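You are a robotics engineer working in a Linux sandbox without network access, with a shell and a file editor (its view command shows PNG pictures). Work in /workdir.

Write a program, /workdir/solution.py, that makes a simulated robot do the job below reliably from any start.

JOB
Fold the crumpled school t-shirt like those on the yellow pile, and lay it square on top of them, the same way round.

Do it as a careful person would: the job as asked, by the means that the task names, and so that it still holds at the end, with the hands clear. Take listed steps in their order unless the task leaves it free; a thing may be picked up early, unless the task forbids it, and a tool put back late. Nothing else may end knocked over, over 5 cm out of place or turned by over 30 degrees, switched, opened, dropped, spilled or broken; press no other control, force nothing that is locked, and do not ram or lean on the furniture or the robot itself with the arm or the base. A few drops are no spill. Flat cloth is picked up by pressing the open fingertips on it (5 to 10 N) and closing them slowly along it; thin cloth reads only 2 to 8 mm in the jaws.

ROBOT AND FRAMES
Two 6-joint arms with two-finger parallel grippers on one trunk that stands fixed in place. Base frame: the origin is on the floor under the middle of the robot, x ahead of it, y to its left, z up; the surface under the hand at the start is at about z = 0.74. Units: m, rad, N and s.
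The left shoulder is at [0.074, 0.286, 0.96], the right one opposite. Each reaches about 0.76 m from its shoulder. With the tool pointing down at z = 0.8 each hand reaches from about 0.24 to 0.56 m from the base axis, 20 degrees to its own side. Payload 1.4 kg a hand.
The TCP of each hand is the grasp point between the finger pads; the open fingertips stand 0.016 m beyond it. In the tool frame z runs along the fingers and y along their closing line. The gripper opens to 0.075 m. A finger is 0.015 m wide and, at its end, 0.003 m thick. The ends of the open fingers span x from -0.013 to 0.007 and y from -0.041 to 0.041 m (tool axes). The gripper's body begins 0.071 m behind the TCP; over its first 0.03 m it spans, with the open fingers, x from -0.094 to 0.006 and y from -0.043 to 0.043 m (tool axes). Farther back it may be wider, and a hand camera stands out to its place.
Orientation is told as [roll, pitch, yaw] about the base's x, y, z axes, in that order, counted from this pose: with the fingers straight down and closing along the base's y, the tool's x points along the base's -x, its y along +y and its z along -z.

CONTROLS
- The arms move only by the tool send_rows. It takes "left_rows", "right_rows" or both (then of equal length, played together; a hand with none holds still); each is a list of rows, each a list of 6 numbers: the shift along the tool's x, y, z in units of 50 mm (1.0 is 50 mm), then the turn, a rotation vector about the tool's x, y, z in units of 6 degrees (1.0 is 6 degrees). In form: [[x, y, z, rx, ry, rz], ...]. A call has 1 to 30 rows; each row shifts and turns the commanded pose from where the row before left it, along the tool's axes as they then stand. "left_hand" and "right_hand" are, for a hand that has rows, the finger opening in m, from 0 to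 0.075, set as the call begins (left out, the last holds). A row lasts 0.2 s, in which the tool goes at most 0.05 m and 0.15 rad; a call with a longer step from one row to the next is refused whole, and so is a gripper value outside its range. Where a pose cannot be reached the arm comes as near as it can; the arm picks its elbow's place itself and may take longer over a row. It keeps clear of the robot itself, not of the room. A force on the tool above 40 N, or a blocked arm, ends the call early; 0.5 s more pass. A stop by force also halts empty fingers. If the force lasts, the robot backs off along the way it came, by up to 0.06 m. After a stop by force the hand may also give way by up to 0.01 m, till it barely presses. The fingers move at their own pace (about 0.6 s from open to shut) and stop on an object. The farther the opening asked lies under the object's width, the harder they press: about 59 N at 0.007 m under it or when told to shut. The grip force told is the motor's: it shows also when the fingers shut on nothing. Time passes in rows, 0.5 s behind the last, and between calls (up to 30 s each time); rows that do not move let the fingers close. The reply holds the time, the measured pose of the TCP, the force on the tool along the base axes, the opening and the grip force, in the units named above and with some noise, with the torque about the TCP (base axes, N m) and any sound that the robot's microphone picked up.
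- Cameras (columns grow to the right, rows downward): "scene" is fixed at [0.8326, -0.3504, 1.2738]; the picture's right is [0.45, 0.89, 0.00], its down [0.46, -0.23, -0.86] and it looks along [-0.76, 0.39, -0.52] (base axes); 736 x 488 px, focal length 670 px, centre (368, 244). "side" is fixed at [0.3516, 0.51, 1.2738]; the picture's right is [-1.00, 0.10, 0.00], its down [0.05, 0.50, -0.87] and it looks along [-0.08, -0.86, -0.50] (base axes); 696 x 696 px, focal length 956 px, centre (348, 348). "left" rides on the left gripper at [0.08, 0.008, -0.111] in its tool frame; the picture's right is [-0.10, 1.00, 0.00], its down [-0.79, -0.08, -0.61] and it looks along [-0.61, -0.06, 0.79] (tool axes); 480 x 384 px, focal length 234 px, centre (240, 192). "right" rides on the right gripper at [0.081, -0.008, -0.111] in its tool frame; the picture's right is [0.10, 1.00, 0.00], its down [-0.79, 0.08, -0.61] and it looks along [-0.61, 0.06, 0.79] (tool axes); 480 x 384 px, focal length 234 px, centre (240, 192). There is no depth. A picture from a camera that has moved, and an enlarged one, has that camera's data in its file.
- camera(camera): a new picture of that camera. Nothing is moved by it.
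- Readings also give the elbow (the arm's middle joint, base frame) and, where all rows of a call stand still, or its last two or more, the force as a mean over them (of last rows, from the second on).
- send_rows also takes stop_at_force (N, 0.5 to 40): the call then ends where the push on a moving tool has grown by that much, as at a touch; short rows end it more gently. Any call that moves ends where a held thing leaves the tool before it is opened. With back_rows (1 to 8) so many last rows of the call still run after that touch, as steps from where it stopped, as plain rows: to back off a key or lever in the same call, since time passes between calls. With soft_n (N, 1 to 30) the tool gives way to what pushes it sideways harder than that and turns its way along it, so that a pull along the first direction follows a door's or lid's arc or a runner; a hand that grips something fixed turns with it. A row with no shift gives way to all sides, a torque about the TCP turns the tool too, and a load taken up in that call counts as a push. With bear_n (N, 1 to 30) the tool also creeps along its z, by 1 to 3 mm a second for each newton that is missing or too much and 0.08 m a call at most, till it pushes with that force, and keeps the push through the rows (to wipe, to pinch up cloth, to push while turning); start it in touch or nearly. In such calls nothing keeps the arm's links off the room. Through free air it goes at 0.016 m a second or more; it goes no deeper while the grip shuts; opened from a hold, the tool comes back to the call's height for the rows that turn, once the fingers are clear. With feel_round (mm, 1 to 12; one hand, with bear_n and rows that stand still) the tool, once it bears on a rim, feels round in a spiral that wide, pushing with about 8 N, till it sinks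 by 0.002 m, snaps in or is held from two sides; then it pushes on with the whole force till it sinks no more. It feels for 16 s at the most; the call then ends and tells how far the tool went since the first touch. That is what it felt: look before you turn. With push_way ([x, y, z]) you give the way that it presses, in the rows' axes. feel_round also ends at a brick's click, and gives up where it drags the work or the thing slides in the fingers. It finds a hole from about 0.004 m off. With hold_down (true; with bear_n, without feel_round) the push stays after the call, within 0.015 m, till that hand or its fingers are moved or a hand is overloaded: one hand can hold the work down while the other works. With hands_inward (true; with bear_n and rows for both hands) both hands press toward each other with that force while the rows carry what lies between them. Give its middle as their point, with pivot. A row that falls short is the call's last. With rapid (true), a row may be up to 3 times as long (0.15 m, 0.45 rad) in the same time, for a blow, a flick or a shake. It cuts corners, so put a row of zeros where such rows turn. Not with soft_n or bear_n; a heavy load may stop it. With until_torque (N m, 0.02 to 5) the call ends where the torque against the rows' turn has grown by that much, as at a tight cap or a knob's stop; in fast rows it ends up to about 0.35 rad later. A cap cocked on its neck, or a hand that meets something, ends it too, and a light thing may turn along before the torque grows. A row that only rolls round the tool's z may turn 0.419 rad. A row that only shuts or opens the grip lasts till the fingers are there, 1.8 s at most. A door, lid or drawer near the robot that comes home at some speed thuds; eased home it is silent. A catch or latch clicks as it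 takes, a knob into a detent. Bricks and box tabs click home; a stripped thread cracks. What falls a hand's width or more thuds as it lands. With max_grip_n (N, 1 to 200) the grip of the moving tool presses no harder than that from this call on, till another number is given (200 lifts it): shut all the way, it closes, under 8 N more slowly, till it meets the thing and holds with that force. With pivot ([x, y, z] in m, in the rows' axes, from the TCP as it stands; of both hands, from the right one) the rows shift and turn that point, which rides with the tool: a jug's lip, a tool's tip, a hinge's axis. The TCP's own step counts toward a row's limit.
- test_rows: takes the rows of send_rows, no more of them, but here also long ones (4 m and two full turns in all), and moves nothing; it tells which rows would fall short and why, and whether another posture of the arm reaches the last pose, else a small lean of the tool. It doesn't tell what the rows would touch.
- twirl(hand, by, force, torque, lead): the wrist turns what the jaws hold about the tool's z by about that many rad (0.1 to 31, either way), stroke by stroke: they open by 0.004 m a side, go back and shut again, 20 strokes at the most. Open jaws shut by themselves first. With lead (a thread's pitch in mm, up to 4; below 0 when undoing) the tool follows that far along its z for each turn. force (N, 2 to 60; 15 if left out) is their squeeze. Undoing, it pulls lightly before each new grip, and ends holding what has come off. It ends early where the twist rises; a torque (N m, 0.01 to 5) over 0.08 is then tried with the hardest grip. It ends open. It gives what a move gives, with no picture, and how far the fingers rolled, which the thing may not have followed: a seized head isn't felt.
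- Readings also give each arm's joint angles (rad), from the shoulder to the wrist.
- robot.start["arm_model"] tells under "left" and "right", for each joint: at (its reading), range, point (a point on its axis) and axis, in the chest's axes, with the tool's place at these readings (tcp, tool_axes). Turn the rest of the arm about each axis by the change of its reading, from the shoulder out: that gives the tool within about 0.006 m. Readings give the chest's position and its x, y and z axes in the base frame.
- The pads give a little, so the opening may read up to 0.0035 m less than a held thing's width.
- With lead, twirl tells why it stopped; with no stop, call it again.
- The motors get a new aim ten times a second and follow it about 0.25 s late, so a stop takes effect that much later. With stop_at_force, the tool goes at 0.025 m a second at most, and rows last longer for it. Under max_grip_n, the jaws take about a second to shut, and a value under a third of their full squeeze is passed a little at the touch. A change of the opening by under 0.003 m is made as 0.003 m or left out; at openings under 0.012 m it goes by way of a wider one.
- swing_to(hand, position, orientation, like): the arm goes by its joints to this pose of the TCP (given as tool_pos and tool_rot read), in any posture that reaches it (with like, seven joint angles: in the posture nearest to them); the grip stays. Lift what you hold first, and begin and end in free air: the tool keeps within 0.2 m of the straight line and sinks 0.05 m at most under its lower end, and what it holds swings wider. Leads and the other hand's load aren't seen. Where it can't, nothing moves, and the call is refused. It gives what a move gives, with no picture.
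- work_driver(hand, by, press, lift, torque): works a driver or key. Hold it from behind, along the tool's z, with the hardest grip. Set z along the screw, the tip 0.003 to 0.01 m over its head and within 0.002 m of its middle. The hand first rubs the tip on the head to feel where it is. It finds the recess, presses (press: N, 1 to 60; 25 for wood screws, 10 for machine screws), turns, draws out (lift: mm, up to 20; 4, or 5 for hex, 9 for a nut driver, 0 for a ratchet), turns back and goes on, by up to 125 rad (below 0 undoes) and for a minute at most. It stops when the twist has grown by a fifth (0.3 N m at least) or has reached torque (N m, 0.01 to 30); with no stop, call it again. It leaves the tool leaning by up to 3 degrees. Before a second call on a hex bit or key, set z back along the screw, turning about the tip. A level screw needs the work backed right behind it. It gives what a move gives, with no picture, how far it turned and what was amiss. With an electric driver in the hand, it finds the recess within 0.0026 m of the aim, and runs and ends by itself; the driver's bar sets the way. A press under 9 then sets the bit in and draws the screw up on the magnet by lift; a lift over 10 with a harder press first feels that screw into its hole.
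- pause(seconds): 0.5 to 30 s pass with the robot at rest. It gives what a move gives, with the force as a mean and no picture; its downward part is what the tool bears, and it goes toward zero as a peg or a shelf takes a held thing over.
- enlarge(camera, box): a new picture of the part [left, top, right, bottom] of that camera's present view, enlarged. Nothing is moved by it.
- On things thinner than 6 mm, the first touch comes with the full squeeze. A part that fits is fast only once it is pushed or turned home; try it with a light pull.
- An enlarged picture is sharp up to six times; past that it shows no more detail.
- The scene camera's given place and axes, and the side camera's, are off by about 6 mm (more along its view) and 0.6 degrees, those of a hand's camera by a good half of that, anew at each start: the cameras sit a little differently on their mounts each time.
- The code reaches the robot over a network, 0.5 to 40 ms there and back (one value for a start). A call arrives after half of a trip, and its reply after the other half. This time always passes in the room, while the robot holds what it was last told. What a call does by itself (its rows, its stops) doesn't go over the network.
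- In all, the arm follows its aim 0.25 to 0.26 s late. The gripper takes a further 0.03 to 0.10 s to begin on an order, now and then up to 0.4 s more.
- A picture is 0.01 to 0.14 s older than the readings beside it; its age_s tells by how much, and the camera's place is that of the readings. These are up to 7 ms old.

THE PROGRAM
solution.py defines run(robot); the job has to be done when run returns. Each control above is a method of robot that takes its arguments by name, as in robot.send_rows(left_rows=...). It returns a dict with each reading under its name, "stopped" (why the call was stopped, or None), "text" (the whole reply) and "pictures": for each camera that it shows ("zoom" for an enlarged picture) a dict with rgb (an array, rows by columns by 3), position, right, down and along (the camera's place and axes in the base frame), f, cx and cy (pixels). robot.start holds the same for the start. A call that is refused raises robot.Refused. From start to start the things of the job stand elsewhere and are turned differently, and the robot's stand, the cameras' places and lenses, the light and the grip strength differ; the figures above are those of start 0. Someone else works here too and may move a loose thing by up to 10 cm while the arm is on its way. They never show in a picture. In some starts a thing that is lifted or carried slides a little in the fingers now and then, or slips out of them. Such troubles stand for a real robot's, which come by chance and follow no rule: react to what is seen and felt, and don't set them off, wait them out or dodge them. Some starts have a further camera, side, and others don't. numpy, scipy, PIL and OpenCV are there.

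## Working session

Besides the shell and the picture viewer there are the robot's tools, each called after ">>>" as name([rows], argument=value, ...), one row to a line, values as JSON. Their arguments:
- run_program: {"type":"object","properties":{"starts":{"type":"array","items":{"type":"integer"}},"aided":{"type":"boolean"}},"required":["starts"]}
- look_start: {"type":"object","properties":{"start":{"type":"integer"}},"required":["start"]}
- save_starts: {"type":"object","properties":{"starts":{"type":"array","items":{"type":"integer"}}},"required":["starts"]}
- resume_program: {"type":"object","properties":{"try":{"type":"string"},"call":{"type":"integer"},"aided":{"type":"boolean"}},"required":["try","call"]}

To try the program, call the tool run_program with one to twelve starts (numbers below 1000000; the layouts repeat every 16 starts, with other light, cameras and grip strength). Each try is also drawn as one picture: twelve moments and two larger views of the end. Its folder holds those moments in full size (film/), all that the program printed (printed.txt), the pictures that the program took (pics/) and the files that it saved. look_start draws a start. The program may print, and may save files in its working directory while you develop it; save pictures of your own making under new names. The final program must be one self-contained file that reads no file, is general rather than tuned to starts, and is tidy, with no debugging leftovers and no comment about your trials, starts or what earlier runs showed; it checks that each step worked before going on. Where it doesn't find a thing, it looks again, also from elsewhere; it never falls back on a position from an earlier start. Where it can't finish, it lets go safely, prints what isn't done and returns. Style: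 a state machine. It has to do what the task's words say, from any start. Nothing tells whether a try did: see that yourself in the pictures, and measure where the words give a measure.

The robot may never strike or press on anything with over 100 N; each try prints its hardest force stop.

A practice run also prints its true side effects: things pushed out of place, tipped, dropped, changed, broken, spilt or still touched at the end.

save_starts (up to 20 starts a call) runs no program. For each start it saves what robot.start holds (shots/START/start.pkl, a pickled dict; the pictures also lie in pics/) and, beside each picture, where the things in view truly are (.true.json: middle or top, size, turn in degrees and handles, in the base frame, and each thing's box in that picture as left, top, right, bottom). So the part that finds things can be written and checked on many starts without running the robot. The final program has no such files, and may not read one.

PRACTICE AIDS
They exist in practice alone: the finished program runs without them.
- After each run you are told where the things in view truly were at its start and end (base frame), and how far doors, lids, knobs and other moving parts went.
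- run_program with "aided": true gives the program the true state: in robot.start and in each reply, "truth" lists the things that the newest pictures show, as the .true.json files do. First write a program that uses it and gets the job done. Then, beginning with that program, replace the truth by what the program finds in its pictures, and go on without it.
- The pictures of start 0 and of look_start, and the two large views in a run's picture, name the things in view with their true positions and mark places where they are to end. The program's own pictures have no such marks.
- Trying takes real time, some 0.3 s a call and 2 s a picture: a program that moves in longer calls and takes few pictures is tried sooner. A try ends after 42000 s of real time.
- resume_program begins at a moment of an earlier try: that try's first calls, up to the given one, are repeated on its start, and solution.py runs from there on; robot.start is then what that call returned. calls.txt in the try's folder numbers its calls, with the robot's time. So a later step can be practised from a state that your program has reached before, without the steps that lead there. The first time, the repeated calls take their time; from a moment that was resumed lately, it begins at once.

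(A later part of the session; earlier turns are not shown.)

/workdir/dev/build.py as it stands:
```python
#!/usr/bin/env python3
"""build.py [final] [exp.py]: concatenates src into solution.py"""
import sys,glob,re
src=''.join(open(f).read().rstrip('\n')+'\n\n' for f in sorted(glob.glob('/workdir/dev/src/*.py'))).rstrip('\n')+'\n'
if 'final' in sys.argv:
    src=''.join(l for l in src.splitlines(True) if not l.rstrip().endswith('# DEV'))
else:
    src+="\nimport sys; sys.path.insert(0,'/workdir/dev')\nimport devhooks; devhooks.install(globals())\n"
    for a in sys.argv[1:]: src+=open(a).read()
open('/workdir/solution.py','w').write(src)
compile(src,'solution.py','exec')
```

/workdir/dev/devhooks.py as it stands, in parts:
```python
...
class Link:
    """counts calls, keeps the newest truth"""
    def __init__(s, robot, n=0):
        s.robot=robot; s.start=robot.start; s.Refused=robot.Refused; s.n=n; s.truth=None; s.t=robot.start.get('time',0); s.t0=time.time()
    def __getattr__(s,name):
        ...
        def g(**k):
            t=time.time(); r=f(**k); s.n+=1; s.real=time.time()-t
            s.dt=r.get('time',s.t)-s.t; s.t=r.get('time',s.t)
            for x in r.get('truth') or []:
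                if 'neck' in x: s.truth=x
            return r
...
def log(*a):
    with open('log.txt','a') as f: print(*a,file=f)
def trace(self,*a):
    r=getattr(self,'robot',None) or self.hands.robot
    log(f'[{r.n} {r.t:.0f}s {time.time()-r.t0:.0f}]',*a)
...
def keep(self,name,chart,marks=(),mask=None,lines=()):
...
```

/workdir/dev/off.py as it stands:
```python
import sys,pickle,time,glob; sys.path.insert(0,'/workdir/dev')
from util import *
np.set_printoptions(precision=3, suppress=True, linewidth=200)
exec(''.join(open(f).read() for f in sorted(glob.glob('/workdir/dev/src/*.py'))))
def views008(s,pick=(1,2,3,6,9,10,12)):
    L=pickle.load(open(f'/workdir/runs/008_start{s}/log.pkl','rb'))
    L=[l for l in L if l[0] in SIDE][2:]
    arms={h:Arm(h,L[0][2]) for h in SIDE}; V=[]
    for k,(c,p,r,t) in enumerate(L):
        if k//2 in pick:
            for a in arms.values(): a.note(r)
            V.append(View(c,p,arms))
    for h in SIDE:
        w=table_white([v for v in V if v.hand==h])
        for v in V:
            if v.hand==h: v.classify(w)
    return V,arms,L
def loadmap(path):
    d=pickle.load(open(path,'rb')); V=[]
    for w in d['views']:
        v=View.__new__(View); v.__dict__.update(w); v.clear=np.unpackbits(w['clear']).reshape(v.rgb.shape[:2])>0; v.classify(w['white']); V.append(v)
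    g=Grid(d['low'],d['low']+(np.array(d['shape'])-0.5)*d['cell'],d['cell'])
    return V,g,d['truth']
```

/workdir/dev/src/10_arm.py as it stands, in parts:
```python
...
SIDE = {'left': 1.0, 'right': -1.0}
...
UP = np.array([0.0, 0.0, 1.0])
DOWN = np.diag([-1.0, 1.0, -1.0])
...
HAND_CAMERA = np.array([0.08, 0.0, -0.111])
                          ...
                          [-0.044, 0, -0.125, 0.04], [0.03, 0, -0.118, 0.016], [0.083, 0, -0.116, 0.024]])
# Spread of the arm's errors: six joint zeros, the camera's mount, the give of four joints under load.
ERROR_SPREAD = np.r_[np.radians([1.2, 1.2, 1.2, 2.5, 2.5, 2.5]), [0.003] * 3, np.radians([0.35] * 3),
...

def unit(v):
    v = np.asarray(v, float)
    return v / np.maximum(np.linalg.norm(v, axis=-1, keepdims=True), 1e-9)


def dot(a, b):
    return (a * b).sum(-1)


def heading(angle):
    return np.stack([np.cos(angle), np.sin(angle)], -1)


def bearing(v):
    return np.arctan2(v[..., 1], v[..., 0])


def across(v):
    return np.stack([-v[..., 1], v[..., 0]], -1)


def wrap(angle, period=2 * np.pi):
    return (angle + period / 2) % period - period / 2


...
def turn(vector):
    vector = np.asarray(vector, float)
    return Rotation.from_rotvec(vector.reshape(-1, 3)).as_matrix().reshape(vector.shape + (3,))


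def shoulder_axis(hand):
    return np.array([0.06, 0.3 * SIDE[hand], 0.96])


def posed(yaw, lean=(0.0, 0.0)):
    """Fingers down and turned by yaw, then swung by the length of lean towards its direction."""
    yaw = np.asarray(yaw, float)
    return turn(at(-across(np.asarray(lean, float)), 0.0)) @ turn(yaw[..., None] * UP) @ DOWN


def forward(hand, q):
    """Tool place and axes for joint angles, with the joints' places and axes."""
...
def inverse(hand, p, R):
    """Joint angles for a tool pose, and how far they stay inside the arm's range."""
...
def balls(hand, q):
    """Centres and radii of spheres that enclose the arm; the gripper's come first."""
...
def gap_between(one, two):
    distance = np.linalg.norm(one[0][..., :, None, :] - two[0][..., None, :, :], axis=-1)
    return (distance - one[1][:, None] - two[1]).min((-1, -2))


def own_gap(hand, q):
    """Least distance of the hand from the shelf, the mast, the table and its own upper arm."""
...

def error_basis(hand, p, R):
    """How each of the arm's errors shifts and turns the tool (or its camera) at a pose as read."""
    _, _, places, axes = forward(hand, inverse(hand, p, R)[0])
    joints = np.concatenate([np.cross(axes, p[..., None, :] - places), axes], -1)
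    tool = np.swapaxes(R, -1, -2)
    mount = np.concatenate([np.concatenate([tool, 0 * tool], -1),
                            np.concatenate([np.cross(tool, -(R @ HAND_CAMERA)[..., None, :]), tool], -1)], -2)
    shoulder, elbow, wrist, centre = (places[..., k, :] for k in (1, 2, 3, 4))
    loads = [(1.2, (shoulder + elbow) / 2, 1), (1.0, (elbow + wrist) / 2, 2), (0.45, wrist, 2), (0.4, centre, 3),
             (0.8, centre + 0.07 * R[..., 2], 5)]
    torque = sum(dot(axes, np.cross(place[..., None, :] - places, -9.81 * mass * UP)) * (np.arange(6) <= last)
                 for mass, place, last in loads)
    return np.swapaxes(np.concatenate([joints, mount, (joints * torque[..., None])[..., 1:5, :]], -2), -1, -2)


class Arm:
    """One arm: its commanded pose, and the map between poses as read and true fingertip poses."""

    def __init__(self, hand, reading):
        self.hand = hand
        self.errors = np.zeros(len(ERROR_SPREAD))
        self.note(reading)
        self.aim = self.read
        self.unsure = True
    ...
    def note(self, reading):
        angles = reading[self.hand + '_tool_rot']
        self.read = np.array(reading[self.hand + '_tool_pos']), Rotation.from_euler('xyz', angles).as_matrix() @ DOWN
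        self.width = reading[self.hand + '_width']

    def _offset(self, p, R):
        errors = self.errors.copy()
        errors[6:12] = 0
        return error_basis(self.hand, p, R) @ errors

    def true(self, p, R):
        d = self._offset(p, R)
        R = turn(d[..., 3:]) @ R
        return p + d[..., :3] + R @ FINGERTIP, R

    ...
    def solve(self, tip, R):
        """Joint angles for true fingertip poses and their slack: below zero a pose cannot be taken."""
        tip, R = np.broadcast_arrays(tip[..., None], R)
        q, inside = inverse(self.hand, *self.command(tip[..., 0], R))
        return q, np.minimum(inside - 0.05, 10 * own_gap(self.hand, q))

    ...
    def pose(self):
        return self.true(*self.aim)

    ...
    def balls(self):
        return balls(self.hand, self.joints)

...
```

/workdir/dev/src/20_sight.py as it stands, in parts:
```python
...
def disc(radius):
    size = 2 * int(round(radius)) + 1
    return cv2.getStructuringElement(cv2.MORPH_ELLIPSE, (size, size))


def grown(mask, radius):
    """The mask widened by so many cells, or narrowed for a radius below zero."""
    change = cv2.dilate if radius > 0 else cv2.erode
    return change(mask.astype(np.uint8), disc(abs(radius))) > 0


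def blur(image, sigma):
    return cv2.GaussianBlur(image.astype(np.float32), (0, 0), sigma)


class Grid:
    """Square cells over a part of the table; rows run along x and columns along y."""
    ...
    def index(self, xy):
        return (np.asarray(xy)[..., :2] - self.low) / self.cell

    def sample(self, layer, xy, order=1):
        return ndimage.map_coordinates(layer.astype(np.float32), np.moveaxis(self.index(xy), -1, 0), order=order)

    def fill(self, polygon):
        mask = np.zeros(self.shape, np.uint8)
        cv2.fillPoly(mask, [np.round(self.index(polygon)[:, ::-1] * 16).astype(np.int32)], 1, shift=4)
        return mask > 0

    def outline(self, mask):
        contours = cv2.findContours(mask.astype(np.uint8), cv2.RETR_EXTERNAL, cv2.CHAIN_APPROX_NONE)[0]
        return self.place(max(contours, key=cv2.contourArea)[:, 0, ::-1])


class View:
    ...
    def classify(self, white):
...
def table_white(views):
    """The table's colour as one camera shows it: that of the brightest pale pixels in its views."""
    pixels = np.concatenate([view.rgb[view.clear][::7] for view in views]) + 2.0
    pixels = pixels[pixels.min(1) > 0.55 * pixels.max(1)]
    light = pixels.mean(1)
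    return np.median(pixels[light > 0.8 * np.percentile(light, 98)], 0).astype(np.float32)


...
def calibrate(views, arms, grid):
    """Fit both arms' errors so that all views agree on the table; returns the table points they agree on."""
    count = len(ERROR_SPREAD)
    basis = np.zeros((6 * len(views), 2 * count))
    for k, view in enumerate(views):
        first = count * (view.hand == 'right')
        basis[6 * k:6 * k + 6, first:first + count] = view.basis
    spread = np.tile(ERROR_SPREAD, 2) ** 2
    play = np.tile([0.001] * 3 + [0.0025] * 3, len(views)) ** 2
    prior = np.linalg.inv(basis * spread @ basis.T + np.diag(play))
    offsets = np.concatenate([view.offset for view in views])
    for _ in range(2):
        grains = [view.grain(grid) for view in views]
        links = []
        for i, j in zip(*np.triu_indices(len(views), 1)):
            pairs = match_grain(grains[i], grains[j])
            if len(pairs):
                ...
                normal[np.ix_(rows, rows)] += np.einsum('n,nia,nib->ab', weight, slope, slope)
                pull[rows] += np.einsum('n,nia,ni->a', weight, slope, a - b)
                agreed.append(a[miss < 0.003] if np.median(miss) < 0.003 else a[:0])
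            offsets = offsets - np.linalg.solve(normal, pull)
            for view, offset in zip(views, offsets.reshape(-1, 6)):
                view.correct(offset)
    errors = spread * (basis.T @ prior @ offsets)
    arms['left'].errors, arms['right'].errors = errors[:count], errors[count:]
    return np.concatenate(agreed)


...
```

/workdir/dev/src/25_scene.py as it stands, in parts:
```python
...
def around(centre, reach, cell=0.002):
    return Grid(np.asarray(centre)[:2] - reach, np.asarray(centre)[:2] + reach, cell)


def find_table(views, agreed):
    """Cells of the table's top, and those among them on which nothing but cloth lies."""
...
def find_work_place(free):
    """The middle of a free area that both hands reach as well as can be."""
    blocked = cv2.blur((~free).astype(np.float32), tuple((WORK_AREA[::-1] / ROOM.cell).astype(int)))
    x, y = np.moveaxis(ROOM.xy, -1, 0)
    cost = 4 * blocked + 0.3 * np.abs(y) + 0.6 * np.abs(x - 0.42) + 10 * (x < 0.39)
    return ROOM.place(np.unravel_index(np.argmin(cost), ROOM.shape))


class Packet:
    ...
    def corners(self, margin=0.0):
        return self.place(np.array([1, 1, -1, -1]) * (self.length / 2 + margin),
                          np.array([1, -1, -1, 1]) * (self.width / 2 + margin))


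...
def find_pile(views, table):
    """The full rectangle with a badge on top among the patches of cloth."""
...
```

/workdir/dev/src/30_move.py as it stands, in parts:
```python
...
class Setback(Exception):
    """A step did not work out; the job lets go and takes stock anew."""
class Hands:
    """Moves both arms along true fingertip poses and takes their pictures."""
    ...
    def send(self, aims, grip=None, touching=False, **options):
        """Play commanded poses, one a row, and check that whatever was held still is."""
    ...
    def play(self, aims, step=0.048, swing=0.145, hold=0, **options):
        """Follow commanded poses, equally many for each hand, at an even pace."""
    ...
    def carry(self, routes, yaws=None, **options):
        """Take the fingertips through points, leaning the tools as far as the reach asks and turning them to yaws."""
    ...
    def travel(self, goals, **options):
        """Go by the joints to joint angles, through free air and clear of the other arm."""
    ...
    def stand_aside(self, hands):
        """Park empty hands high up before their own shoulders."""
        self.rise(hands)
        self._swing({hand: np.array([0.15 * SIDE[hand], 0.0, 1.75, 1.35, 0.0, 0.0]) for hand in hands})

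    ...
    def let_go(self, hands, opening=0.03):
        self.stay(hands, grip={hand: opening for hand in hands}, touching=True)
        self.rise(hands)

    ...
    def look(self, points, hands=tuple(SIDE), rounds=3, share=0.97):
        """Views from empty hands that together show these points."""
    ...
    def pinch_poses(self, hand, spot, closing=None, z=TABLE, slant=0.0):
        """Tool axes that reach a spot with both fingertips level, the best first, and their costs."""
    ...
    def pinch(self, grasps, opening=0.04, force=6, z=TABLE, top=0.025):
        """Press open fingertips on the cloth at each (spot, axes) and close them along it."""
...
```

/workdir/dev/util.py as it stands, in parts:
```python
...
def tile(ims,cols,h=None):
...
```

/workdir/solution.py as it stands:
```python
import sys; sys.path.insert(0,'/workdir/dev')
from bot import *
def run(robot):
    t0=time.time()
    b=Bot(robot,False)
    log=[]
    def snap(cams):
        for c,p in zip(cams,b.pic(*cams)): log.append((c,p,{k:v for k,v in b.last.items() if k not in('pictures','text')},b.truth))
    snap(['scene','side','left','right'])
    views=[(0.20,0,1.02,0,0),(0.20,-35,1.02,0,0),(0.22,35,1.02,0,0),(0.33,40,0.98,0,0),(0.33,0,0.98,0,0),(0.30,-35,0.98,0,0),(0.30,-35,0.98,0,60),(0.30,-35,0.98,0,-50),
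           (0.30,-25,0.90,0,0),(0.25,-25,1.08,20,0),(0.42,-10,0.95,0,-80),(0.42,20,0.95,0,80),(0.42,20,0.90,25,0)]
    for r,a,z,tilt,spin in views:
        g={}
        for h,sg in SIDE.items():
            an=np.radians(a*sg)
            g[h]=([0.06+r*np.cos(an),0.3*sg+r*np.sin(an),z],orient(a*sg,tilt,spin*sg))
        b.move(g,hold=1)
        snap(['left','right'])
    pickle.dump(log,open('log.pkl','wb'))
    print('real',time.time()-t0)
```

```bash
cd /workdir; cat > /tmp/t1.py <<'E'
exec(open('/workdir/dev/off.py').read())
for s in (0,1,3,5,7,8,12):
    V,arms,L=views008(s,tuple(range(13))); P=calibrate(V,arms,ROOM)
    table,bare=find_table(V,P); pile=find_pile(V,table)
    T=np.array([x['centre'] for l in L for x in l[3] or [] if 'folded' in x['name'] and x['centre'][2]>0.76][0][:2])
    p=np.array([v.read[0] for v in V]); d=np.array([v.offset for v in V])
    A=np.zeros((len(V),2,3)); A[:,0,0]=A[:,1,1]=1; A[:,:,2]=across(p[:,:2])
    g=np.linalg.lstsq(A.reshape(-1,3),d[:,:2].ravel(),rcond=None)[0]
    r=d[:,:3].copy(); r[:,:2]-=A@g
    b=pile.badge
    print(s,'gauge',(g[:2]*1000).round(),np.degrees(g[2]).round(1),'badge-true',None if b is None else ((b-T)*1000).round(), None if b is None else ((b-g[:2]-g[2]*across(b)-T)*1000).round())
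    for k,h in enumerate(SIDE): print('   ',h,'tcp off mean',(r[k::2].mean(0)*1000).round(),'sd',(r[k::2].std(0)*1000).round(),'mount',(arms[h].errors[6:9]*1000).round(1),np.degrees(arms[h].errors[9:]).round(2))
E
python /tmp/t1.py
```

```text
0 gauge [-5. -3.] 0.4 badge-true [-39.  -1.] [-37.  -0.]
    left tcp off mean [-1.  2. -4.] sd [2. 4. 2.] mount [-0.7  1.8  1.9] [-0.03  0.1  -0.04  0.08  0.13  0.48  0.01]
    right tcp off mean [ 1. -2. -0.] sd [3. 4. 1.] mount [-0.7 -2.6  2.1] [ 0.39 -0.45  0.04  0.06  0.06  0.45  0.01]
1 gauge [2. 5.] 1.5 badge-true None None
    left tcp off mean [ 1. -3. -5.] sd [3. 3. 1.] mount [-4.4 -1.3  3.4] [-0.34 -0.15  0.07  0.04  0.08  0.42 -0.  ]
    right tcp off mean [-1.  3. -2.] sd [4. 4. 3.] mount [ 2.3 -2.1  0.9] [-0.42 -0.34  0.12  0.04  0.07  0.11  0.02]
3 gauge [-20.  -5.] 0.8 badge-true [-51.  11.] [-41.  13.]
    left tcp off mean [-0.  2. -3.] sd [ 5. 11.  3.] mount [ 4.  -0.9  2.5] [-0.37 -0.29 -0.05  0.06  0.18  0.88  0.01]
    right tcp off mean [ 0. -2. -1.] sd [2. 8. 2.] mount [-1.7 -4.5 -0.1] [ 0.02 -0.1   0.13  0.1   0.17  0.7   0.  ]
5 gauge [-11.   0.] -2.7 badge-true None None
    left tcp off mean [-0. -0.  3.] sd [1. 3. 1.] mount [-2.5  0.5 -0.4] [-0.26 -0.04  0.01  0.07  0.03  0.42  0.01]
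    right tcp off mean [ 0.  0. -7.] sd [ 6. 11.  3.] mount [-6.9  0.6  4.8] [ 0.38 -0.25 -0.    0.09  0.2   0.87  0.01]
7 gauge [-16.  -1.] -0.7 badge-true [-56.  -3.] [-35.   3.]
    left tcp off mean [-0.  4.  3.] sd [2. 6. 2.] mount [ 2.7 -0.  -4. ] [ 0.19 -0.17 -0.01  0.02  0.04  0.52 -0.  ]
    right tcp off mean [ 0. -4.  5.] sd [ 4. 10.  3.] mount [ 5.2 -0.3 -5. ] [ 0.28 -0.09  0.03  0.04  0.07  0.51 -0.01]
8 gauge [-8.  1.] -0.8 badge-true [-53.  -3.] [-41.   2.]
    left tcp off mean [ 0.  0. -1.] sd [1. 3. 1.] mount [-1.5  2.2  0.7] [ 0.15 -0.11 -0.02  0.03  0.07  0.49  0.01]
    right tcp off mean [-0. -0. -1.] sd [2. 6. 2.] mount [-2.7 -1.   1.3] [-0.2  -0.03  0.02  0.03  0.06  0.51  0.01]
12 gauge [ 1. -0.] -1.1 badge-true [-29. -41.] [-24. -28.]
    left tcp off mean [-0. -1.  0.] sd [1. 3. 1.] mount [ 0.9 -0.6 -0.5] [-0.52  0.05  0.05  0.04  0.01  0.28 -0.  ]
    right tcp off mean [ 0.  1. -7.] sd [3. 3. 1.] mount [-3.9 -0.2  5.2] [-0.19 -0.37  0.01  0.04  0.09  0.44  0.01]
```

```bash
cd /workdir; cat > /tmp/t1.py <<'E'
exec(open('/workdir/dev/off.py').read())
import functools
D=[]
for s in (0,1,2,3,5,7,8,9,12,15):
    V,arms,L=views008(s,tuple(range(13)))
    # nearly free fit
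    src=open('/workdir/dev/src/20_sight.py').read().replace("[0.001] * 3 + [0.0025] * 3","[0.005] * 3 + [0.012] * 3").replace("    return np.concatenate(agreed)","    return offsets, normal-prior")
    ns=dict(globals()); exec(src,ns)
    off,N=ns['calibrate'](V,arms,ROOM)
    D.append((s,[(v.hand,v.read,v.basis) for v in V],off,N,np.array([L[0][2][h+'_tool_pos'] for h in SIDE])))
pickle.dump(D,open('/tmp/free.pkl','wb'))
E
python /tmp/t1.py
cat > /tmp/t2.py <<'E'
exec(open('/workdir/dev/off.py').read())
D=pickle.load(open('/tmp/free.pkl','rb'))
def nll(nom=None,sb=0.0,sp=ERROR_SPREAD,play=(0.001,0.0025),scale=1.0,pr=False):
    tot=[]
    for s,V,off,N,_ in D:
        n=len(V); c=len(sp)+3; B=np.zeros((6*n,2*c))
        for k,(h,read,b) in enumerate(V):
            b=b.copy(); idx=np.r_[0:6,12:16]
            if nom is not None:
                b0=error_basis(h,np.array(nom)*[1,SIDE[h],1],DOWN); b[:3,idx]-=b0[:3,idx]
            b[:3,idx]*=scale
            f=c*(h=='right'); B[6*k:6*k+6,f:f+c]=np.c_[b,np.eye(6)[:,:3]]
        S=B*np.tile(np.r_[sp,[sb]*3],2)**2@B.T+np.diag(np.tile([play[0]]*3+[play[1]]*3,n)**2)
        N2=N*0.5; H=N2+np.linalg.inv(S); x=np.linalg.solve(H,N2@off)
        tot.append(0.5*((x-off)@N2@(x-off)+x@np.linalg.solve(S,x)+np.linalg.slogdet(np.eye(6*n)+S@N2)[1]))
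    return np.array(tot)
print('old',nll().round(),nll().sum())
for nom in ((0.3,0.15,0.98),(0.4,0.15,0.85),(0.4,0.3,0.85),(0.35,0.3,0.98),(0.4,0.15,0.76),(0.45,0.2,0.8)):
  for sb in (0.002,0.005):
    print(nom,sb,nll(nom,sb).sum().round(1))
for sc in (0,0.3,0.6,0.8,1,1.2): print('scale',sc,nll((0.4,0.15,0.85),0.004,scale=sc).sum().round(1))
for pl in ((0.0003,0.001),(0.0005,0.0015),(0.001,0.0025),(0.0005,0.0025),(0.001,0.004)): print(pl,nll((0.4,0.15,0.85),0.004,play=pl).sum().round(1))
for k in list(range(6))+[12,13,14,15]:
    o=[]
    for f in (0.01,0.5,1,2):
        sp=ERROR_SPREAD.copy(); sp[k]*=f; o.append(nll((0.4,0.15,0.85),0.004,sp).sum().round(1))
    print(k,o)
E
python /tmp/t2.py
```

```text
old [218. 255. 205. 294. 256. 283. 271. 241. 207. 289.] 2519.411441539355
(0.3, 0.15, 0.98) 0.002 2490.1
(0.3, 0.15, 0.98) 0.005 2469.6
(0.4, 0.15, 0.85) 0.002 2465.8
(0.4, 0.15, 0.85) 0.005 2465.0
(0.4, 0.3, 0.85) 0.002 2448.8
(0.4, 0.3, 0.85) 0.005 2463.6
(0.35, 0.3, 0.98) 0.002 2449.9
(0.35, 0.3, 0.98) 0.005 2463.9
(0.4, 0.15, 0.76) 0.002 2464.9
(0.4, 0.15, 0.76) 0.005 2465.1
(0.45, 0.2, 0.8) 0.002 2452.6
(0.45, 0.2, 0.8) 0.005 2463.0
scale 0 3518.9
scale 0.3 2905.5
scale 0.6 2596.0
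scale 0.8 2500.9
scale 1 2461.5
scale 1.2 2461.6
(0.0003, 0.001) 2885.9
(0.0005, 0.0015) 2595.5
(0.001, 0.0025) 2461.5
(0.0005, 0.0025) 2439.2
(0.001, 0.004) 2469.4
0 [np.float64(2508.0), np.float64(2456.0), np.float64(2461.5), np.float64(2471.5)]
1 [np.float64(2456.6), np.float64(2456.1), np.float64(2461.5), np.float64(2472.1)]
2 [np.float64(2455.5), np.float64(2457.3), np.float64(2461.5), np.float64(2470.4)]
3 [np.float64(2690.1), np.float64(2477.0), np.float64(2461.5), np.float64(2466.8)]
4 [np.float64(4151.2), np.float64(2455.8), np.float64(2461.5), np.float64(2473.3)]
5 [np.float64(2725.6), np.float64(2467.0), np.float64(2461.5), np.float64(2470.1)]
12 [np.float64(2439.6), np.float64(2449.7), np.float64(2461.5), np.float64(2474.8)]
13 [np.float64(2458.9), np.float64(2459.6), np.float64(2461.5), np.float64(2466.7)]
14 [np.float64(2468.5), np.float64(2461.8), np.float64(2461.5), np.float64(2468.6)]
15 [np.float64(2461.5), np.float64(2461.5), np.float64(2461.5), np.float64(2461.5)]
```

```bash
cd /workdir; cat >> /tmp/t2.py <<'E'
print('----')
from scipy.optimize import minimize
def f(x):
    sp=ERROR_SPREAD.copy(); sp[:6]*=np.exp(x[4:10]); sp[12:15]*=np.exp(x[10:13]); sp[6:9]*=np.exp(x[13]); sp[9:12]*=np.exp(x[14])
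    return nll(np.array([0.4,0.3,0.9])+0.1*x[:3],0.002*np.exp(x[3]),sp,(0.0005*np.exp(x[15]),0.0025*np.exp(x[16]))).sum()+0.1*x@x
r=minimize(f,np.zeros(17),method='L-BFGS-B',options=dict(maxiter=20,eps=1e-3)); x=r.x
print(r.fun,np.array([0.4,0.3,0.9])+0.1*x[:3],0.002*np.exp(x[3]),np.degrees(ERROR_SPREAD[:6])*np.exp(x[4:10]),np.degrees(ERROR_SPREAD[12:15])*np.exp(x[10:13]),0.003*np.exp(x[13]),0.35*np.exp(x[14]),0.5*np.exp(x[15]),2.5*np.exp(x[16]))
E
sed -i '/^print(.old/,/^    print(k,o)/d' /tmp/t2.py; time python /tmp/t2.py
```

```text
----
2319.233144640952 [0.454 0.301 0.897] 0.0007042606141527737 [0.412 0.164 0.152 2.737 1.277 2.068] [0.007 0.023 0.359] 0.0031720963281078023 0.242867831536049 0.46860094235614175 3.5891734080612823
real	0m57.922s
user	1m54.892s
sys	0m0.084s
```

```bash
cd /workdir; python - <<'E'
s=open('dev/src/10_arm.py').read()
old=s[s.index("# Spread of the arm's errors"):s.index("def unit(")]
s=s.replace(old,'''# Spread of the arm's errors: six joint zeros, the wrist's give under the gripper's weight, the camera's mount.
ERROR_SPREAD = np.r_[np.radians([0.5, 0.25, 0.25, 2.7, 1.5, 2.1, 0.45]), [0.003] * 3, np.radians([0.28] * 3)]
MID_REACH = np.array([0.45, 0.3, 0.9])


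''')
old=s[s.index("def error_basis("):s.index("class Arm:")]
s=s.replace(old,'''def joint_effects(hand, p, R):
    """How an error of each joint, and the wrist's give, shift and turn the tool."""
    _, _, places, axes = forward(hand, inverse(hand, p, R)[0])
    effects = np.concatenate([np.cross(axes, p[..., None, :] - places), axes], -1)
    lever = places[..., 4, :] + 0.047 * R[..., 2] - places[..., 3, :]
    torque = dot(axes[..., 3, :], np.cross(lever, -11.8 * UP))
    return np.concatenate([effects, effects[..., 3:4, :] * torque[..., None, None]], -2)


def error_basis(hand, p, R):
    """How each of the arm's errors shifts and turns the tool (or its camera); at mid reach its place reads true."""
    joints = joint_effects(hand, p, R)
    joints[..., :3] -= joint_effects(hand, MID_REACH * [1, SIDE[hand], 1], DOWN)[:, :3]
    tool = np.swapaxes(R, -1, -2)
    mount = np.concatenate([np.concatenate([tool, 0 * tool], -1),
                            np.concatenate([np.cross(tool, -(R @ HAND_CAMERA)[..., None, :]), tool], -1)], -2)
    return np.swapaxes(np.concatenate([joints, mount], -2), -1, -2)


''')
s=s.replace("""        errors = self.errors.copy()
        errors[6:12] = 0
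        return error_basis(self.hand, p, R) @ errors""","""        return error_basis(self.hand, p, R)[..., :7] @ self.errors[:7]""")
open('dev/src/10_arm.py','w').write(s)
s=open('dev/src/20_sight.py').read()
s=s.replace("[0.001] * 3 + [0.0025] * 3","[0.0008] * 3 + [0.0035] * 3")
open('dev/src/20_sight.py','w').write(s)
E
cat > /tmp/t1.py <<'E'
exec(open('/workdir/dev/off.py').read())
for s in (0,1,2,3,4,5,7,8,9,12,13,15):
    V,arms,L=views008(s); P=calibrate(V,arms,ROOM)
    table,bare=find_table(V,P); pile=find_pile(V,table)
    T=np.array([x['centre'] for l in L for x in l[3] or [] if 'folded' in x['name'] and x['centre'][2]>0.76][0][:2])
    print(s,len(P),((pile.centre-T)*1000).round(),None if pile.badge is None else ((pile.badge-T)*1000).round(),round(np.degrees(bearing(pile.way)),1),np.array([pile.top,pile.length,pile.width]),np.degrees(arms['left'].errors[:7]).round(1),np.degrees(arms['right'].errors[:7]).round(1))
E
python /tmp/t1.py
```

```text
0 751 [-2.  0.] [-35.   1.] 0.0 [0.777 0.198 0.177] [ 0.1 -0.1  0.   1.4  1.6  0.7  0.2] [ 0.5 -0.1 -0.   0.9  1.  -1.9  0.1]
1 668 [-7. -5.] None 179.0 [0.78  0.195 0.182] [-0.4  0.1  0.   1.6 -0.4  1.6  0.2] [ 0.3 -0.   0.  -4.4 -1.3  3.  -0. ]
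2 574 [-9. -1.] [-39.  -1.] 1.5 [0.777 0.204 0.176] [-0.2 -0.1  0.   3.5  0.6 -1.7  0.2] [ 0.3  0.  -0.  -0.5 -0.9  1.7  0.1]
3 648 [-11.  -3.] [-37.   2.] 4.0 [0.771 0.202 0.187] [ 0.  -0.2 -0.1  4.   2.1 -3.6  0.4] [-0.1  0.  -0.   3.1 -1.  -0.2  0.2]
4 168 [-1.  1.] [  0. -33.] 90.0 [0.774 0.202 0.181] [ 0.1  0.   0.   0.4 -0.4 -5.7  0.2] [ 0.2 -0.   0.   2.9  1.  -1.7  0.1]
5 1009 [-7. -5.] None 3.5 [0.78  0.197 0.178] [-0.2 -0.1 -0.1 -1.2  0.2  1.1  0.1] [-0.2 -0.1  0.   6.7 -1.5  0.8  0.3]
7 1077 [-5.  0.] [-37.   2.] 0.0 [0.777 0.198 0.175] [-0.7  0.1  0.   2.5 -1.2 -0.4  0.4] [ 1.  -0.   0.1  3.7  3.   1.   0.4]
8 1196 [-6. -0.] [-37.   0.] 2.5 [0.777 0.199 0.173] [-0.  -0.  -0.   0.7  0.9  2.1  0.4] [-0.1 -0.1  0.   3.2 -1.1 -0.8  0.4]
9 1049 [-5.  3.] [-38.   2.] -0.5 [0.774 0.207 0.17 ] [ 0.2  0.1 -0.  -1.1  1.1  4.1  0.3] [-0.1 -0.1 -0.   1.9 -0.3  0.6  0.3]
12 744 [-5. -6.] [-23. -27.] 44.5 [0.774 0.194 0.176] [-0.6  0.  -0.1 -2.  -1.   1.5  0.3] [ 0.2 -0.2  0.   1.5 -0.1  0.6  0.1]
13 444 [1. 2.] [  8. -30.] 90.0 [0.771 0.202 0.191] [ 0.3 -0.   0.   1.6  1.2 -1.2  0.3] [ 0.8 -0.  -0.  -2.   3.4 -3.   0.2]
15 1137 [-9. -1.] [-38.  -0.] 0.0 [0.777 0.204 0.175] [ 0.4  0.1  0.   1.5  1.7 -2.5  0.3] [ 0.1 -0.2 -0.  -0.8  0.2  3.3 -0. ]
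```

```bash
cd /workdir; cat > dev/src/40_shirt.py <<'E'

# ---------------------------------------------------------------- the shirt


class Cloth:
    """The shirt as it lies: its cells, its outline, and how pointed each place of the outline is."""

    def __init__(self, chart, mask):
        self.chart, self.grid, self.mask = chart, chart.grid, mask
        self.outline = self.grid.outline(mask)
        self.centre = self.grid.xy[mask].mean(0)
        self.area = mask.sum() * self.grid.cell ** 2
        kernel = disc(0.035 / self.grid.cell).astype(np.float32)
        layers = cv2.filter2D(at(self.grid.xy, 1.0) * mask[..., None], -1, kernel / kernel.sum())
        sums = layers[tuple(np.round(self.grid.index(self.outline)).astype(int).T)]
        self.bluntness = sums[:, 2]
        self.inward = unit(sums[:, :2] / sums[:, 2:] - self.outline)

    def grip_at(self, index, depth=0.018):
        """The spot just inside a place of the outline, and the way inwards from there."""
        return self.outline[index] + depth * self.inward[index], self.inward[index]
E
cat > dev/src/50_job.py <<'E'

# ---------------------------------------------------------------- the job

# Postures for the first look round: radius, outward swing, height, lean and spin of the tool.
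SURVEY = [(0.20, -35, 1.02, 0, 0), (0.30, -35, 0.98, 0, 60), (0.25, -25, 1.08, 20, 0), (0.42, -10, 0.95, 0, -80),
          (0.42, 20, 0.90, 25, 0), (0.33, 40, 0.98, 0, 0), (0.22, 35, 1.02, 0, 0)]
HANG = TABLE + 0.485


def spread_over(grid, mask, count=90):
    """About so many table points, evenly spread over a mask."""
    step = max(1, int(np.sqrt(mask.sum() / count)))
    return at(grid.xy[::step, ::step][mask[::step, ::step]], TABLE)


class Job:
    """The state machine: each state is a method that returns the next one."""

    def __init__(self, robot):
        self.hands = Hands(robot)
        self.table = self.pile = self.work = self.cloth = None

    # ---- looking

    def survey(self):
        hands, views = self.hands, []
        for radius, swing, height, lean, spin in SURVEY:
            goals = {}
            for hand, side in SIDE.items():
                out = heading(np.radians(swing * side))
                R = posed(np.radians((swing + spin) * side), out * np.radians(lean))
                goals[hand] = inverse(hand, at(shoulder_axis(hand)[:2] + radius * out, height), R)[0]
            hands.travel(goals, hold=1)
            views += [hands.view(hand) for hand in SIDE]
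        for hand, arm in hands.arms.items():
            own = [view for view in views if view.hand == hand]
            arm.white = table_white(own)
            for view in own:
                view.classify(arm.white)
        agreed = calibrate(views, hands.arms, ROOM)
        self.table, bare = find_table(views, agreed)
        self.pile = find_pile(views, self.table)
        chart = Map(views, ROOM)
        free = (bare | grown(chart.cloth, 17) & self.table) & ~ROOM.fill(self.pile.corners(0.03))
        self.work = find_work_place(free)
        self.cloth = self.shirt_in(chart)
        self.trace('pile', self.pile.centre, self.pile.way, self.pile.top, 'work', self.work, len(agreed))  # DEV
        self.keep('survey', chart, lines=[(self.pile.corners(), (255, 0, 0))])  # DEV
        return self.take_tip

    def shirt_in(self, chart):
        grid = chart.grid
        chart.cloth &= (ROOM.sample(self.table, grid.xy) > 0.5) & ~grid.fill(self.pile.corners(0.025))
        blobs = chart.blobs()
        return Cloth(chart, blobs[0]) if blobs else None

    def see_shirt(self, expected, hands=tuple(SIDE)):
        """Look at the points where the shirt should be, and then at whatever of its outline is still unseen."""
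        grid = around(expected.mean(0), 0.42)
        views = self.hands.look(expected, hands)
        for _ in range(2):
            chart = Map(views, grid)
            self.cloth = self.shirt_in(chart)
            if self.cloth is None:
                raise Setback('the shirt is not where it was')
            unseen = grown(self.cloth.mask, 4) & ~chart.seen
            if unseen.sum() < 30 or len(hands) < 2:
                break
            views += self.hands.look(spread_over(grid, grown(unseen, 12), 40), hands, rounds=1)
        return self.cloth

    def band(self, start, end, width):
        """Table points on a band between two places."""
        side = across(unit(end - start)) * width / 2
        return spread_over(ROOM, ROOM.fill([start + side, end + side, end - side, start - side]))

    def work_points(self):
        return self.band(self.work - [0.22, 0], self.work + [0.22, 0], 0.5)

    # ---- opening the shirt out

    def grasp_for(self, hand, spot, inward, slant=0.6):
        """The best tool axes for pinching up a tip, and their cost."""
        axes, _, costs = self.hands.pinch_poses(hand, spot, across(inward), slant=slant)
        return (axes[0], costs[0]) if len(axes) else (None, np.inf)

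    def take_tip(self):
        """Pinch up the most pointed place of the outline."""
        cloth = self.see_shirt(spread_over(self.cloth.grid, grown(self.cloth.mask, 0.03 / self.cloth.grid.cell)))
        lean = self.work[1] if abs(self.work[1]) > 0.12 else cloth.centre[1]
        self.lead = 'left' if lean > 0 else 'right'
        options = []
        for index in np.argsort(cloth.bluntness)[:120:6]:
            spot, inward = cloth.grip_at(index)
            axes, cost = self.grasp_for(self.lead, spot, inward)
            options.append((cloth.bluntness[index] + 0.05 * cost, index, spot, axes))
        _, _, spot, axes = min(options)
        self.keep('heap', cloth.chart, [spot], cloth.mask)  # DEV
        if axes is None:
            raise Setback('the shirt is out of reach')
        self.hands.stand_aside([OTHER[self.lead]])
        self.hands.pinch({self.lead: (spot, axes)})
        return self.trail

    def shake(self, hands):
        rises = np.array([-0.05, 0.0, -0.05, 0.0, 0.0])[:, None] * UP
        self.hands.send({hand: (self.hands[hand].aim[0] + rises, np.repeat(self.hands[hand].aim[1][None], 5, 0))
                         for hand in hands}, rapid=True)

    def trail(self):
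        """Let the shirt hang from one hand and draw it out on the table, so that its lowest corner lies free."""
        hands, lead = self.hands, self.lead
        side = SIDE[lead]
        start, end = self.work + [-0.12, -0.14 * side], self.work + [0.16, 0.24 * side]
        here = hands[lead].tip
        hands.carry({lead: [at(here, TABLE + 0.22), at((here[:2] + start) / 2, TABLE + 0.42), at(start, HANG)]},
                    {lead: bearing(start - shoulder_axis(lead)[:2])})
        self.shake([lead])
        hands.carry({lead: [at(start + 0.12 * (end - start), TABLE + 0.42), at(end - 0.1 * (end - start), TABLE + 0.05),
                            at(end, TABLE + 0.04)]})
        cloth = self.see_shirt(self.band(start - 0.1 * (end - start), (start + end) / 2, 0.2), [OTHER[lead]])
        held = hands[lead].tip[:2]
        index = np.argmax(np.linalg.norm(cloth.outline - held, axis=1) - 0.05 * cloth.bluntness)
        spot, inward = cloth.grip_at(index)
        self.span = np.linalg.norm(spot - held)
        self.trace('span', round(self.span, 3))  # DEV
        self.keep('trail', cloth.chart, [spot, held], cloth.mask)  # DEV
        self.trails = getattr(self, 'trails', 0) + 1
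        hand = OTHER[lead] if self.span > 0.41 or self.trails > 1 else lead
        axes = self.grasp_for(hand, spot, inward)[0]
        if axes is None:
            raise Setback('the free corner is out of reach')
        if hand == lead:
            hands.let_go([lead])
            hands.stand_aside([OTHER[lead]])
        hands.pinch({hand: (spot, axes)})
        return self.trail if hand == lead else self.lay_open

    def lay(self, span, way, yaws=None):
        """Hold the shirt up between both hands and draw it down on the table, the hands going along x by way."""
        hands = self.hands
        first, last = self.work[0] - way * 0.17, self.work[0] + way * 0.19
        ends = {hand: self.work[1] + side * span / 2 for hand, side in SIDE.items()}
        first = min(first, min(0.06 + np.sqrt(0.57 ** 2 - (y - 0.3 * SIDE[hand]) ** 2) for hand, y in ends.items()))
        tips = {hand: hands[hand].tip for hand in SIDE}
        middle, line = (tips['left'] + tips['right'])[:2] / 2, (tips['left'] - tips['right'])[:2]
        routes = {hand: [] for hand in SIDE}
        for share, height in ((0, 0.12), (0.3, 0.27), (0.7, 0.38), (1, 0.42)):
            centre = middle + share * ([first, self.work[1]] - middle)
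            half = (np.linalg.norm(line) * (1 - share) + span * share) / 2
            along = heading(bearing(line) + share * wrap(np.pi / 2 - bearing(line)))
            for hand, side in SIDE.items():
                routes[hand].append(at(centre + side * half * along, TABLE + height))
        hands.carry(routes, yaws)
        self.shake(list(SIDE))
        hands.carry({hand: [[first + share * (last - first), y, TABLE + height]
                            for share, height in ((0.12, 0.34), (0.82, 0.05), (1, 0.012))]
                     for hand, y in ends.items()}, yaws)
        hands.let_go(list(SIDE))

    def lay_open(self):
        self.lay(self.span, -1)
        cloth = self.see_shirt(self.work_points())
        self.keep('diag', cloth.chart, [], cloth.mask)  # DEV
        return self.after_open

    def recover(self, setback):
        self.trace('SETBACK', setback)  # DEV
        for arm in self.hands.arms.values():
            arm.holding = False
        self.hands.let_go(list(SIDE), OPEN)
        self.see_shirt(self.work_points())
        return self.take_tip


def run(robot):
    job = Job(robot)
E
cat >> dev/devhooks.py <<'E'
import glob, traceback
def drive(ns, robot, first=None, limit=40, setbacks=2):
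    """runs the state machine, pickling the job before each state; picks a pickle up again when resumed"""
    link=Link(robot); job=None
    if robot.start.get('time',0)>0.01:
        for f in sorted(glob.glob('/workdir/runs/*/state_*.key'),reverse=True):
            k=pickle.load(open(f,'rb'))
            if abs(k['time']-robot.start['time'])<0.06 and all(np.allclose(k[h],robot.start[h+'_tool_pos'],atol=0.001) for h in('left','right')):
                class U(pickle.Unpickler):
                    def find_class(s,m,n): return ns[n] if n in ns and m not in('numpy','builtins') and isinstance(ns[n],type) else super().find_class(m,n)
                job,name,link.n,link.truth=U(open(f[:-4]+'.pkl','rb')).load(); job.hands.robot=link; log('resumed',f); break
        if job is None: print('no state'); return
    else: job=ns['Job'](link); name='survey'
    state=getattr(job,first or name); n=0
    while state and n<limit:
        n+=1; trace(job,'STATE',state.__name__)
        try: dump(ns,job,state.__name__,link)
        except Exception: log(traceback.format_exc())
        try:
            try: state=state()
            except ns['Setback'] as e:
                setbacks-=1; print('setback',state.__name__,e)
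                if setbacks<0: break
                state=job.recover(e)
        except Exception:
            log(traceback.format_exc()); print(traceback.format_exc()[-300:]); break
    if job: dump(ns,job,'end',link)
    trace(job,'END'); return job
def dump(ns,job,name,link):
    if not link.last: return
    import sys,types,copy
    mod=ns['__name__']; old=sys.modules.get(mod); fake=types.ModuleType(mod); fake.__dict__.update(ns); sys.modules[mod]=fake
    r=job.hands.robot; job.hands.robot=None; lo=job.hands.lookouts; job.hands.lookouts={}
    class P(pickle.Pickler):
        def reducer_override(s,o):
            if type(o).__name__=='View': return (tuple,())
            if type(o).__name__=='Grid': return (ns['Grid'],(o.low,o.low+(np.array(o.shape)-0.5)*o.cell,o.cell))
            return NotImplemented
    try:
        P(open(f'state_{link.n:04d}_{name}.pkl','wb')).dump((job,name,link.n,link.truth))
        pickle.dump({'time':link.last['time'],**{h:link.last[h+'_tool_pos'] for h in('left','right')}},open(f'state_{link.n:04d}_{name}.key','wb'))
    finally:
        job.hands.robot=r; job.hands.lookouts=lo
        if old is None: del sys.modules[mod]
        else: sys.modules[mod]=old
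E
python - <<'E'
s=open('/workdir/dev/devhooks.py').read()
s=s.replace("s.truth=None; s.t=","s.truth=None; s.last=None; s.t=").replace("s.n+=1; s.real","s.n+=1; s.last=r if 'left_tool_pos' in r else s.last; s.real")
open('/workdir/dev/devhooks.py','w').write(s)
E
cat > dev/exp1.py <<'E'
def relay(self,which,way,name):
    t=self.hands.robot.truth; c=np.array(t['own_corners'])[:,:2]; cloth=self.cloth
    pair=c[which]; pair=pair[np.argsort(-pair[:,1])]; grasps={}; spots=[]
    for hand,p in zip(SIDE,pair):
        d=np.linalg.norm(cloth.outline-p,axis=1); i=np.argmin(d+0.04*cloth.bluntness)
        spot,inward=cloth.grip_at(i) if d.min()<0.02 else (p+0.018*unit(c.mean(0)-p),unit(c.mean(0)-p))
        axes=self.grasp_for(hand,spot,inward)[0]
        self.trace('relay',hand,p,spot,round(d.min(),3))
        if axes is None: return None
        grasps[hand]=(spot,axes)
    self.hands.pinch(grasps)
    self.lay(SPANS[which[0]],way)
    cloth=self.see_shirt(self.work_points())
    self.keep(name,cloth.chart,[g[0] for g in grasps.values()],cloth.mask)
    return True
SPANS={0:0.25,2:0.39}
def after_open(self): return relay(self,[2,3],1,'sleeves') and self.hems
def hems(self): return relay(self,[0,1],1,'hems') and self.again
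def again(self): return relay(self,[2,3],-1,'again') and None
Job.after_open=after_open; Job.hems=hems; Job.again=again
def run(robot): devhooks.drive(globals(),robot)
E
cat > dev/fake.py <<'E'
"""kinematic stand-in: python dev/fake.py START  (runs solution.py on a flat picture of the table)"""
import sys,os,pickle,shutil; sys.path.insert(0,'/workdir/dev')
import numpy as np, cv2
S=int(sys.argv[1]); d=f'/tmp/fake_start{S}'; shutil.rmtree(d,ignore_errors=True); os.makedirs(d); os.chdir(d)
ns={'__name__':'solution'}; exec(compile(open('/workdir/solution.py').read(),'solution.py','exec'),ns); globals().update({k:v for k,v in ns.items() if k!='__name__'})
PILE={0:(.355,-.465,0),3:(.305,-.715,0),9:(.305,-.115,0),4:(.715,.305,90),13:(.815,.305,90),12:(.686,-.254,45),5:(.405,-.665,0)}[S]
G=Grid((-0.3,-1.2),(1.3,1.2),0.003); rng=np.random.default_rng(0)
TEX=np.exp(blur(rng.normal(size=G.shape),2)*0.12)[...,None]*np.array([190,180,160])
w=heading(np.radians(PILE[2])); P=lambda a,b: np.array(PILE[:2])+np.multiply.outer(a,w)+np.multiply.outer(b,across(w))
rect=lambda a,b,c,e: P(np.array([a,a,b,b]),np.array([c,e,e,c]))
TEX[~G.fill(rect(-.18,.52,-.27,1.13))]*=0.45; TEX[G.fill(rect(.225,.485,.795,1.055))]=(50,110,110)
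class Fake:
    class Refused(Exception): pass
    def __init__(s):
        s.pose={'left':(np.array([.27,.05,.98]),DOWN),'right':(np.array([.33,-.22,.98]),DOWN)}; s.w={h:.075 for h in SIDE}; s.t=0
        c=P(0.05,0.42); s.cloth=c+heading(np.linspace(0,6.2,9))*np.array([.1,.13,.08,.09,.1,.08,.1,.09,.1])[:,None]; s.corners=s.cloth[:4]; s.path={h:[] for h in SIDE}; s.start=s.read()
    def read(s):
        r={'time':round(s.t,2),'stopped':None,'text':''}
        for h,(p,R) in s.pose.items():
            r.update({h+'_tool_pos':p.tolist(),h+'_tool_rot':Rotation.from_matrix(R@DOWN).as_euler('xyz').tolist(),h+'_width':s.w[h],h+'_force':[0,0,0]})
        return r
    def send_rows(s,**k):
        n=0; lim=3 if k.get('rapid') else 1; track={}
        for h in SIDE:
            if h+'_rows' not in k: continue
            rows=np.array(k[h+'_rows']); n=len(rows); assert n<=30; track[h]=[]
            if h+'_hand' in k:
                if k[h+'_hand']>0 and s.w[h]<0.004: s.drop(h)
                s.w[h]=max(k[h+'_hand'],0.003)
            for row in rows:
                assert np.linalg.norm(row[:3])<=lim+1e-6 and np.linalg.norm(row[3:])*np.radians(6)<=0.15*lim+1e-6,row
                p,R=s.pose[h]; s.pose[h]=p+R@row[:3]*.05,R@turn(row[3:]*np.radians(6)); q,ins=inverse(h,*s.pose[h]); track[h].append(q)
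                if ins<0 or own_gap(h,q)<-0.003: print('BAD',round(s.t,1),h,s.pose[h][0].round(3),q.round(2),round(ins,3),round(own_gap(h,q),3))
        b=[balls(h,np.array(track.get(h,[inverse(h,*s.pose[h])[0]]))) for h in SIDE]
        if gap_between(*b).min()<0: print('ARMS',round(s.t,1),gap_between(*b).min().round(3))
        s.t+=0.2*n+0.5
        held=[h for h in SIDE if s.w[h]<0.004]
        if len(held)==1 and held[0] in track and 0.78<s.pose[held[0]][0][2]<0.82 and n>8:
            e=s.pose[held[0]][0][:2]; u=unit(np.array([0.28,0.38*SIDE[held[0]]])); s.cloth=np.array([e,e-0.3*u+0.07*across(u),e-0.45*u,e-0.3*u-0.07*across(u)])
        return s.read()
    def drop(s,h):
        if s.w[OTHER[h]]<0.004:
            a,b=s.pose['left'][0][:2],s.pose['right'][0][:2]; m=(a+b)/2; u=np.array([1.,0])*(1 if m[0]<0.4 else -1)
            T=np.array([[0,.22],[.1,.22],[.1,.14],[.38,.14],[.38,-.14],[.1,-.14],[.1,-.22],[0,-.22]]); s.cloth=m+T[:,:1]*u+T[:,1:]*across(u); s.corners=s.cloth[[3,4,0,7]]
    def camera(s,camera):
        p,R=s.pose[camera]; sd=SIDE[camera]; ax=np.array([[-0.1*sd,.995,0],[-.785,-.079*sd,-.615],[-.612,-.061*sd,.789]])@R.T; c=p+R@(HAND_CAMERA+[0,.008*sd,0])
        uv=np.moveaxis(np.indices((384,480))[::-1],0,-1); rays=at((uv-[239.5,191.5])/233.6,1.0)@ax
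        hit=lambda z: G.index(c+rays*((z-c[2])/np.minimum(rays[...,2:],-1e-3)))[...,::-1].astype('f4')
        T=TEX.copy(); T[G.fill(s.cloth)]=(170,140,50); im=cv2.remap(T.astype('f4'),hit(TABLE),None,1)
        box=G.fill(rect(-.105,.105,-.087,.087)).astype('f4')
        for z in(.745,.76,.78): im[cv2.remap(box,hit(z),None,1)>.5]=(170,140,50)
        im[cv2.remap((np.linalg.norm(G.xy-P(-.035,0.),axis=-1)<.025).astype('f4'),hit(.78),None,1)>.5]=(70,95,55)
        r=s.read(); r['pictures']={camera:dict(rgb=im.astype('u1'),position=c,right=ax[0],down=ax[1],along=ax[2],f=233.6,cx=240,cy=192)}
        r['truth']=[dict(own_corners=at(s.corners,.74).tolist(),neck=at(s.corners[2:].mean(0),.74).tolist(),lies_open=0,top_z=0)]
        return r
f=Fake(); ns['run'](f); print('robot time',f.t)
E
python dev/build.py dev/exp1.py && time python dev/fake.py 0; grep -v '^   ' /tmp/fake_start0/log.txt | cut -c1-170
```

```text
BAD 64.6 left [0.604 0.197 0.832] [-0.24  1.35  0.24  1.29  0.01  0.61] -0.018 0.084
BAD 64.6 left [0.604 0.197 0.865] [-0.24  1.29  0.24  1.35  0.01  0.61] -0.099 0.077
BAD 64.6 right [ 0.604 -0.199  0.832] [ 0.23  1.35  0.24  1.29 -0.01 -0.65] -0.004 0.087
BAD 64.6 right [ 0.604 -0.199  0.865] [ 0.23  1.29  0.24  1.35 -0.01 -0.65] -0.085 0.08
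BAD 88.9 left [0.603 0.128 0.864] [-0.35  1.29  0.24  1.26  0.01  0.53] -0.061 0.083
BAD 88.9 right [ 0.603 -0.13   0.864] [ 0.34  1.29  0.24  1.26 -0.01 -0.47] -0.066 0.079
robot time 118.39999999999993
[0 0s 0] STATE survey
[21 11s 7] pile [ 0.355 -0.465] [ 1.    -0.009] 0.78 work [ 0.42  -0.001] 2558
[21 11s 7] survey truth [[0.505, -0.04500000000000004, 0.74], [0.49787473442727104, 0.04596308979505842, 0.74], [0.40666358622424736, 0.03498270113514852, 0.74], [0.34337
[21 11s 7] STATE take_tip
[24 14s 8] heap truth [[0.505, -0.04500000000000004, 0.74], [0.49787473442727104, 0.04596308979505842, 0.74], [0.40666358622424736, 0.03498270113514852, 0.74], [0.3433762
[29 20s 8] STATE trail
[34 30s 8] span 0.43
[34 30s 8] trail truth [[0.505, -0.04500000000000004, 0.74], [0.49787473442727104, 0.04596308979505842, 0.74], [0.40666358622424736, 0.03498270113514852, 0.74], [0.343376
[38 36s 8] STATE lay_open
[49 49s 9] diag truth [[0.6084436444568271, 0.13888891710821244, 0.74], [0.6084436444568271, -0.1411110828917876, 0.74], [0.22844364445682708, 0.21888891710821246, 0.74],
[49 49s 9] STATE after_open
[49 49s 9] relay left [0.228 0.219] [0.244 0.201] 0.006
[49 49s 9] relay right [ 0.228 -0.221] [ 0.243 -0.204] 0.005
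[66 69s 10] sleeves truth [[0.2240230871532879, -0.14102753453022887, 0.74], [0.2240230871532879, 0.13897246546977116, 0.74], [0.6040230871532879, -0.22102753453022886, 0
[66 69s 10] STATE hems
[66 69s 10] relay left [0.224 0.139] [0.24  0.122] 0.005
[66 69s 10] relay right [ 0.224 -0.141] [ 0.24  -0.123] 0.006
[66 69s 10] travel conflict [ 0.026  0.007 -0.007 -0.017 -0.023 -0.025 -0.025 -0.023 -0.026 -0.028 -0.027 -0.023 -0.017 -0.008  0.004  0.018]
[85 93s 12] hems truth [[0.22288597244800057, -0.1409302724350161, 0.74], [0.22288597244800057, 0.13906972756498392, 0.74], [0.6028859724480006, -0.2209302724350161, 0.74
[85 93s 12] STATE again
[85 93s 12] relay left [0.603 0.219] [0.586 0.201] 0.007
[85 93s 12] relay right [ 0.603 -0.221] [ 0.588 -0.205] 0.004
[85 93s 12] travel conflict [ 0.02  -0.    -0.01  -0.011 -0.007 -0.009 -0.009 -0.004  0.009  0.026  0.05   0.081  0.119  0.162  0.164  0.173]
[101 118s 12] again truth [[0.6079879541630479, 0.13893071650745448, 0.74], [0.6079879541630479, -0.14106928349254555, 0.74], [0.22798795416304787, 0.2189307165074545, 0.
[101 118s 12] END
real	0m12.951s
user	0m12.323s
sys	0m1.480s
```

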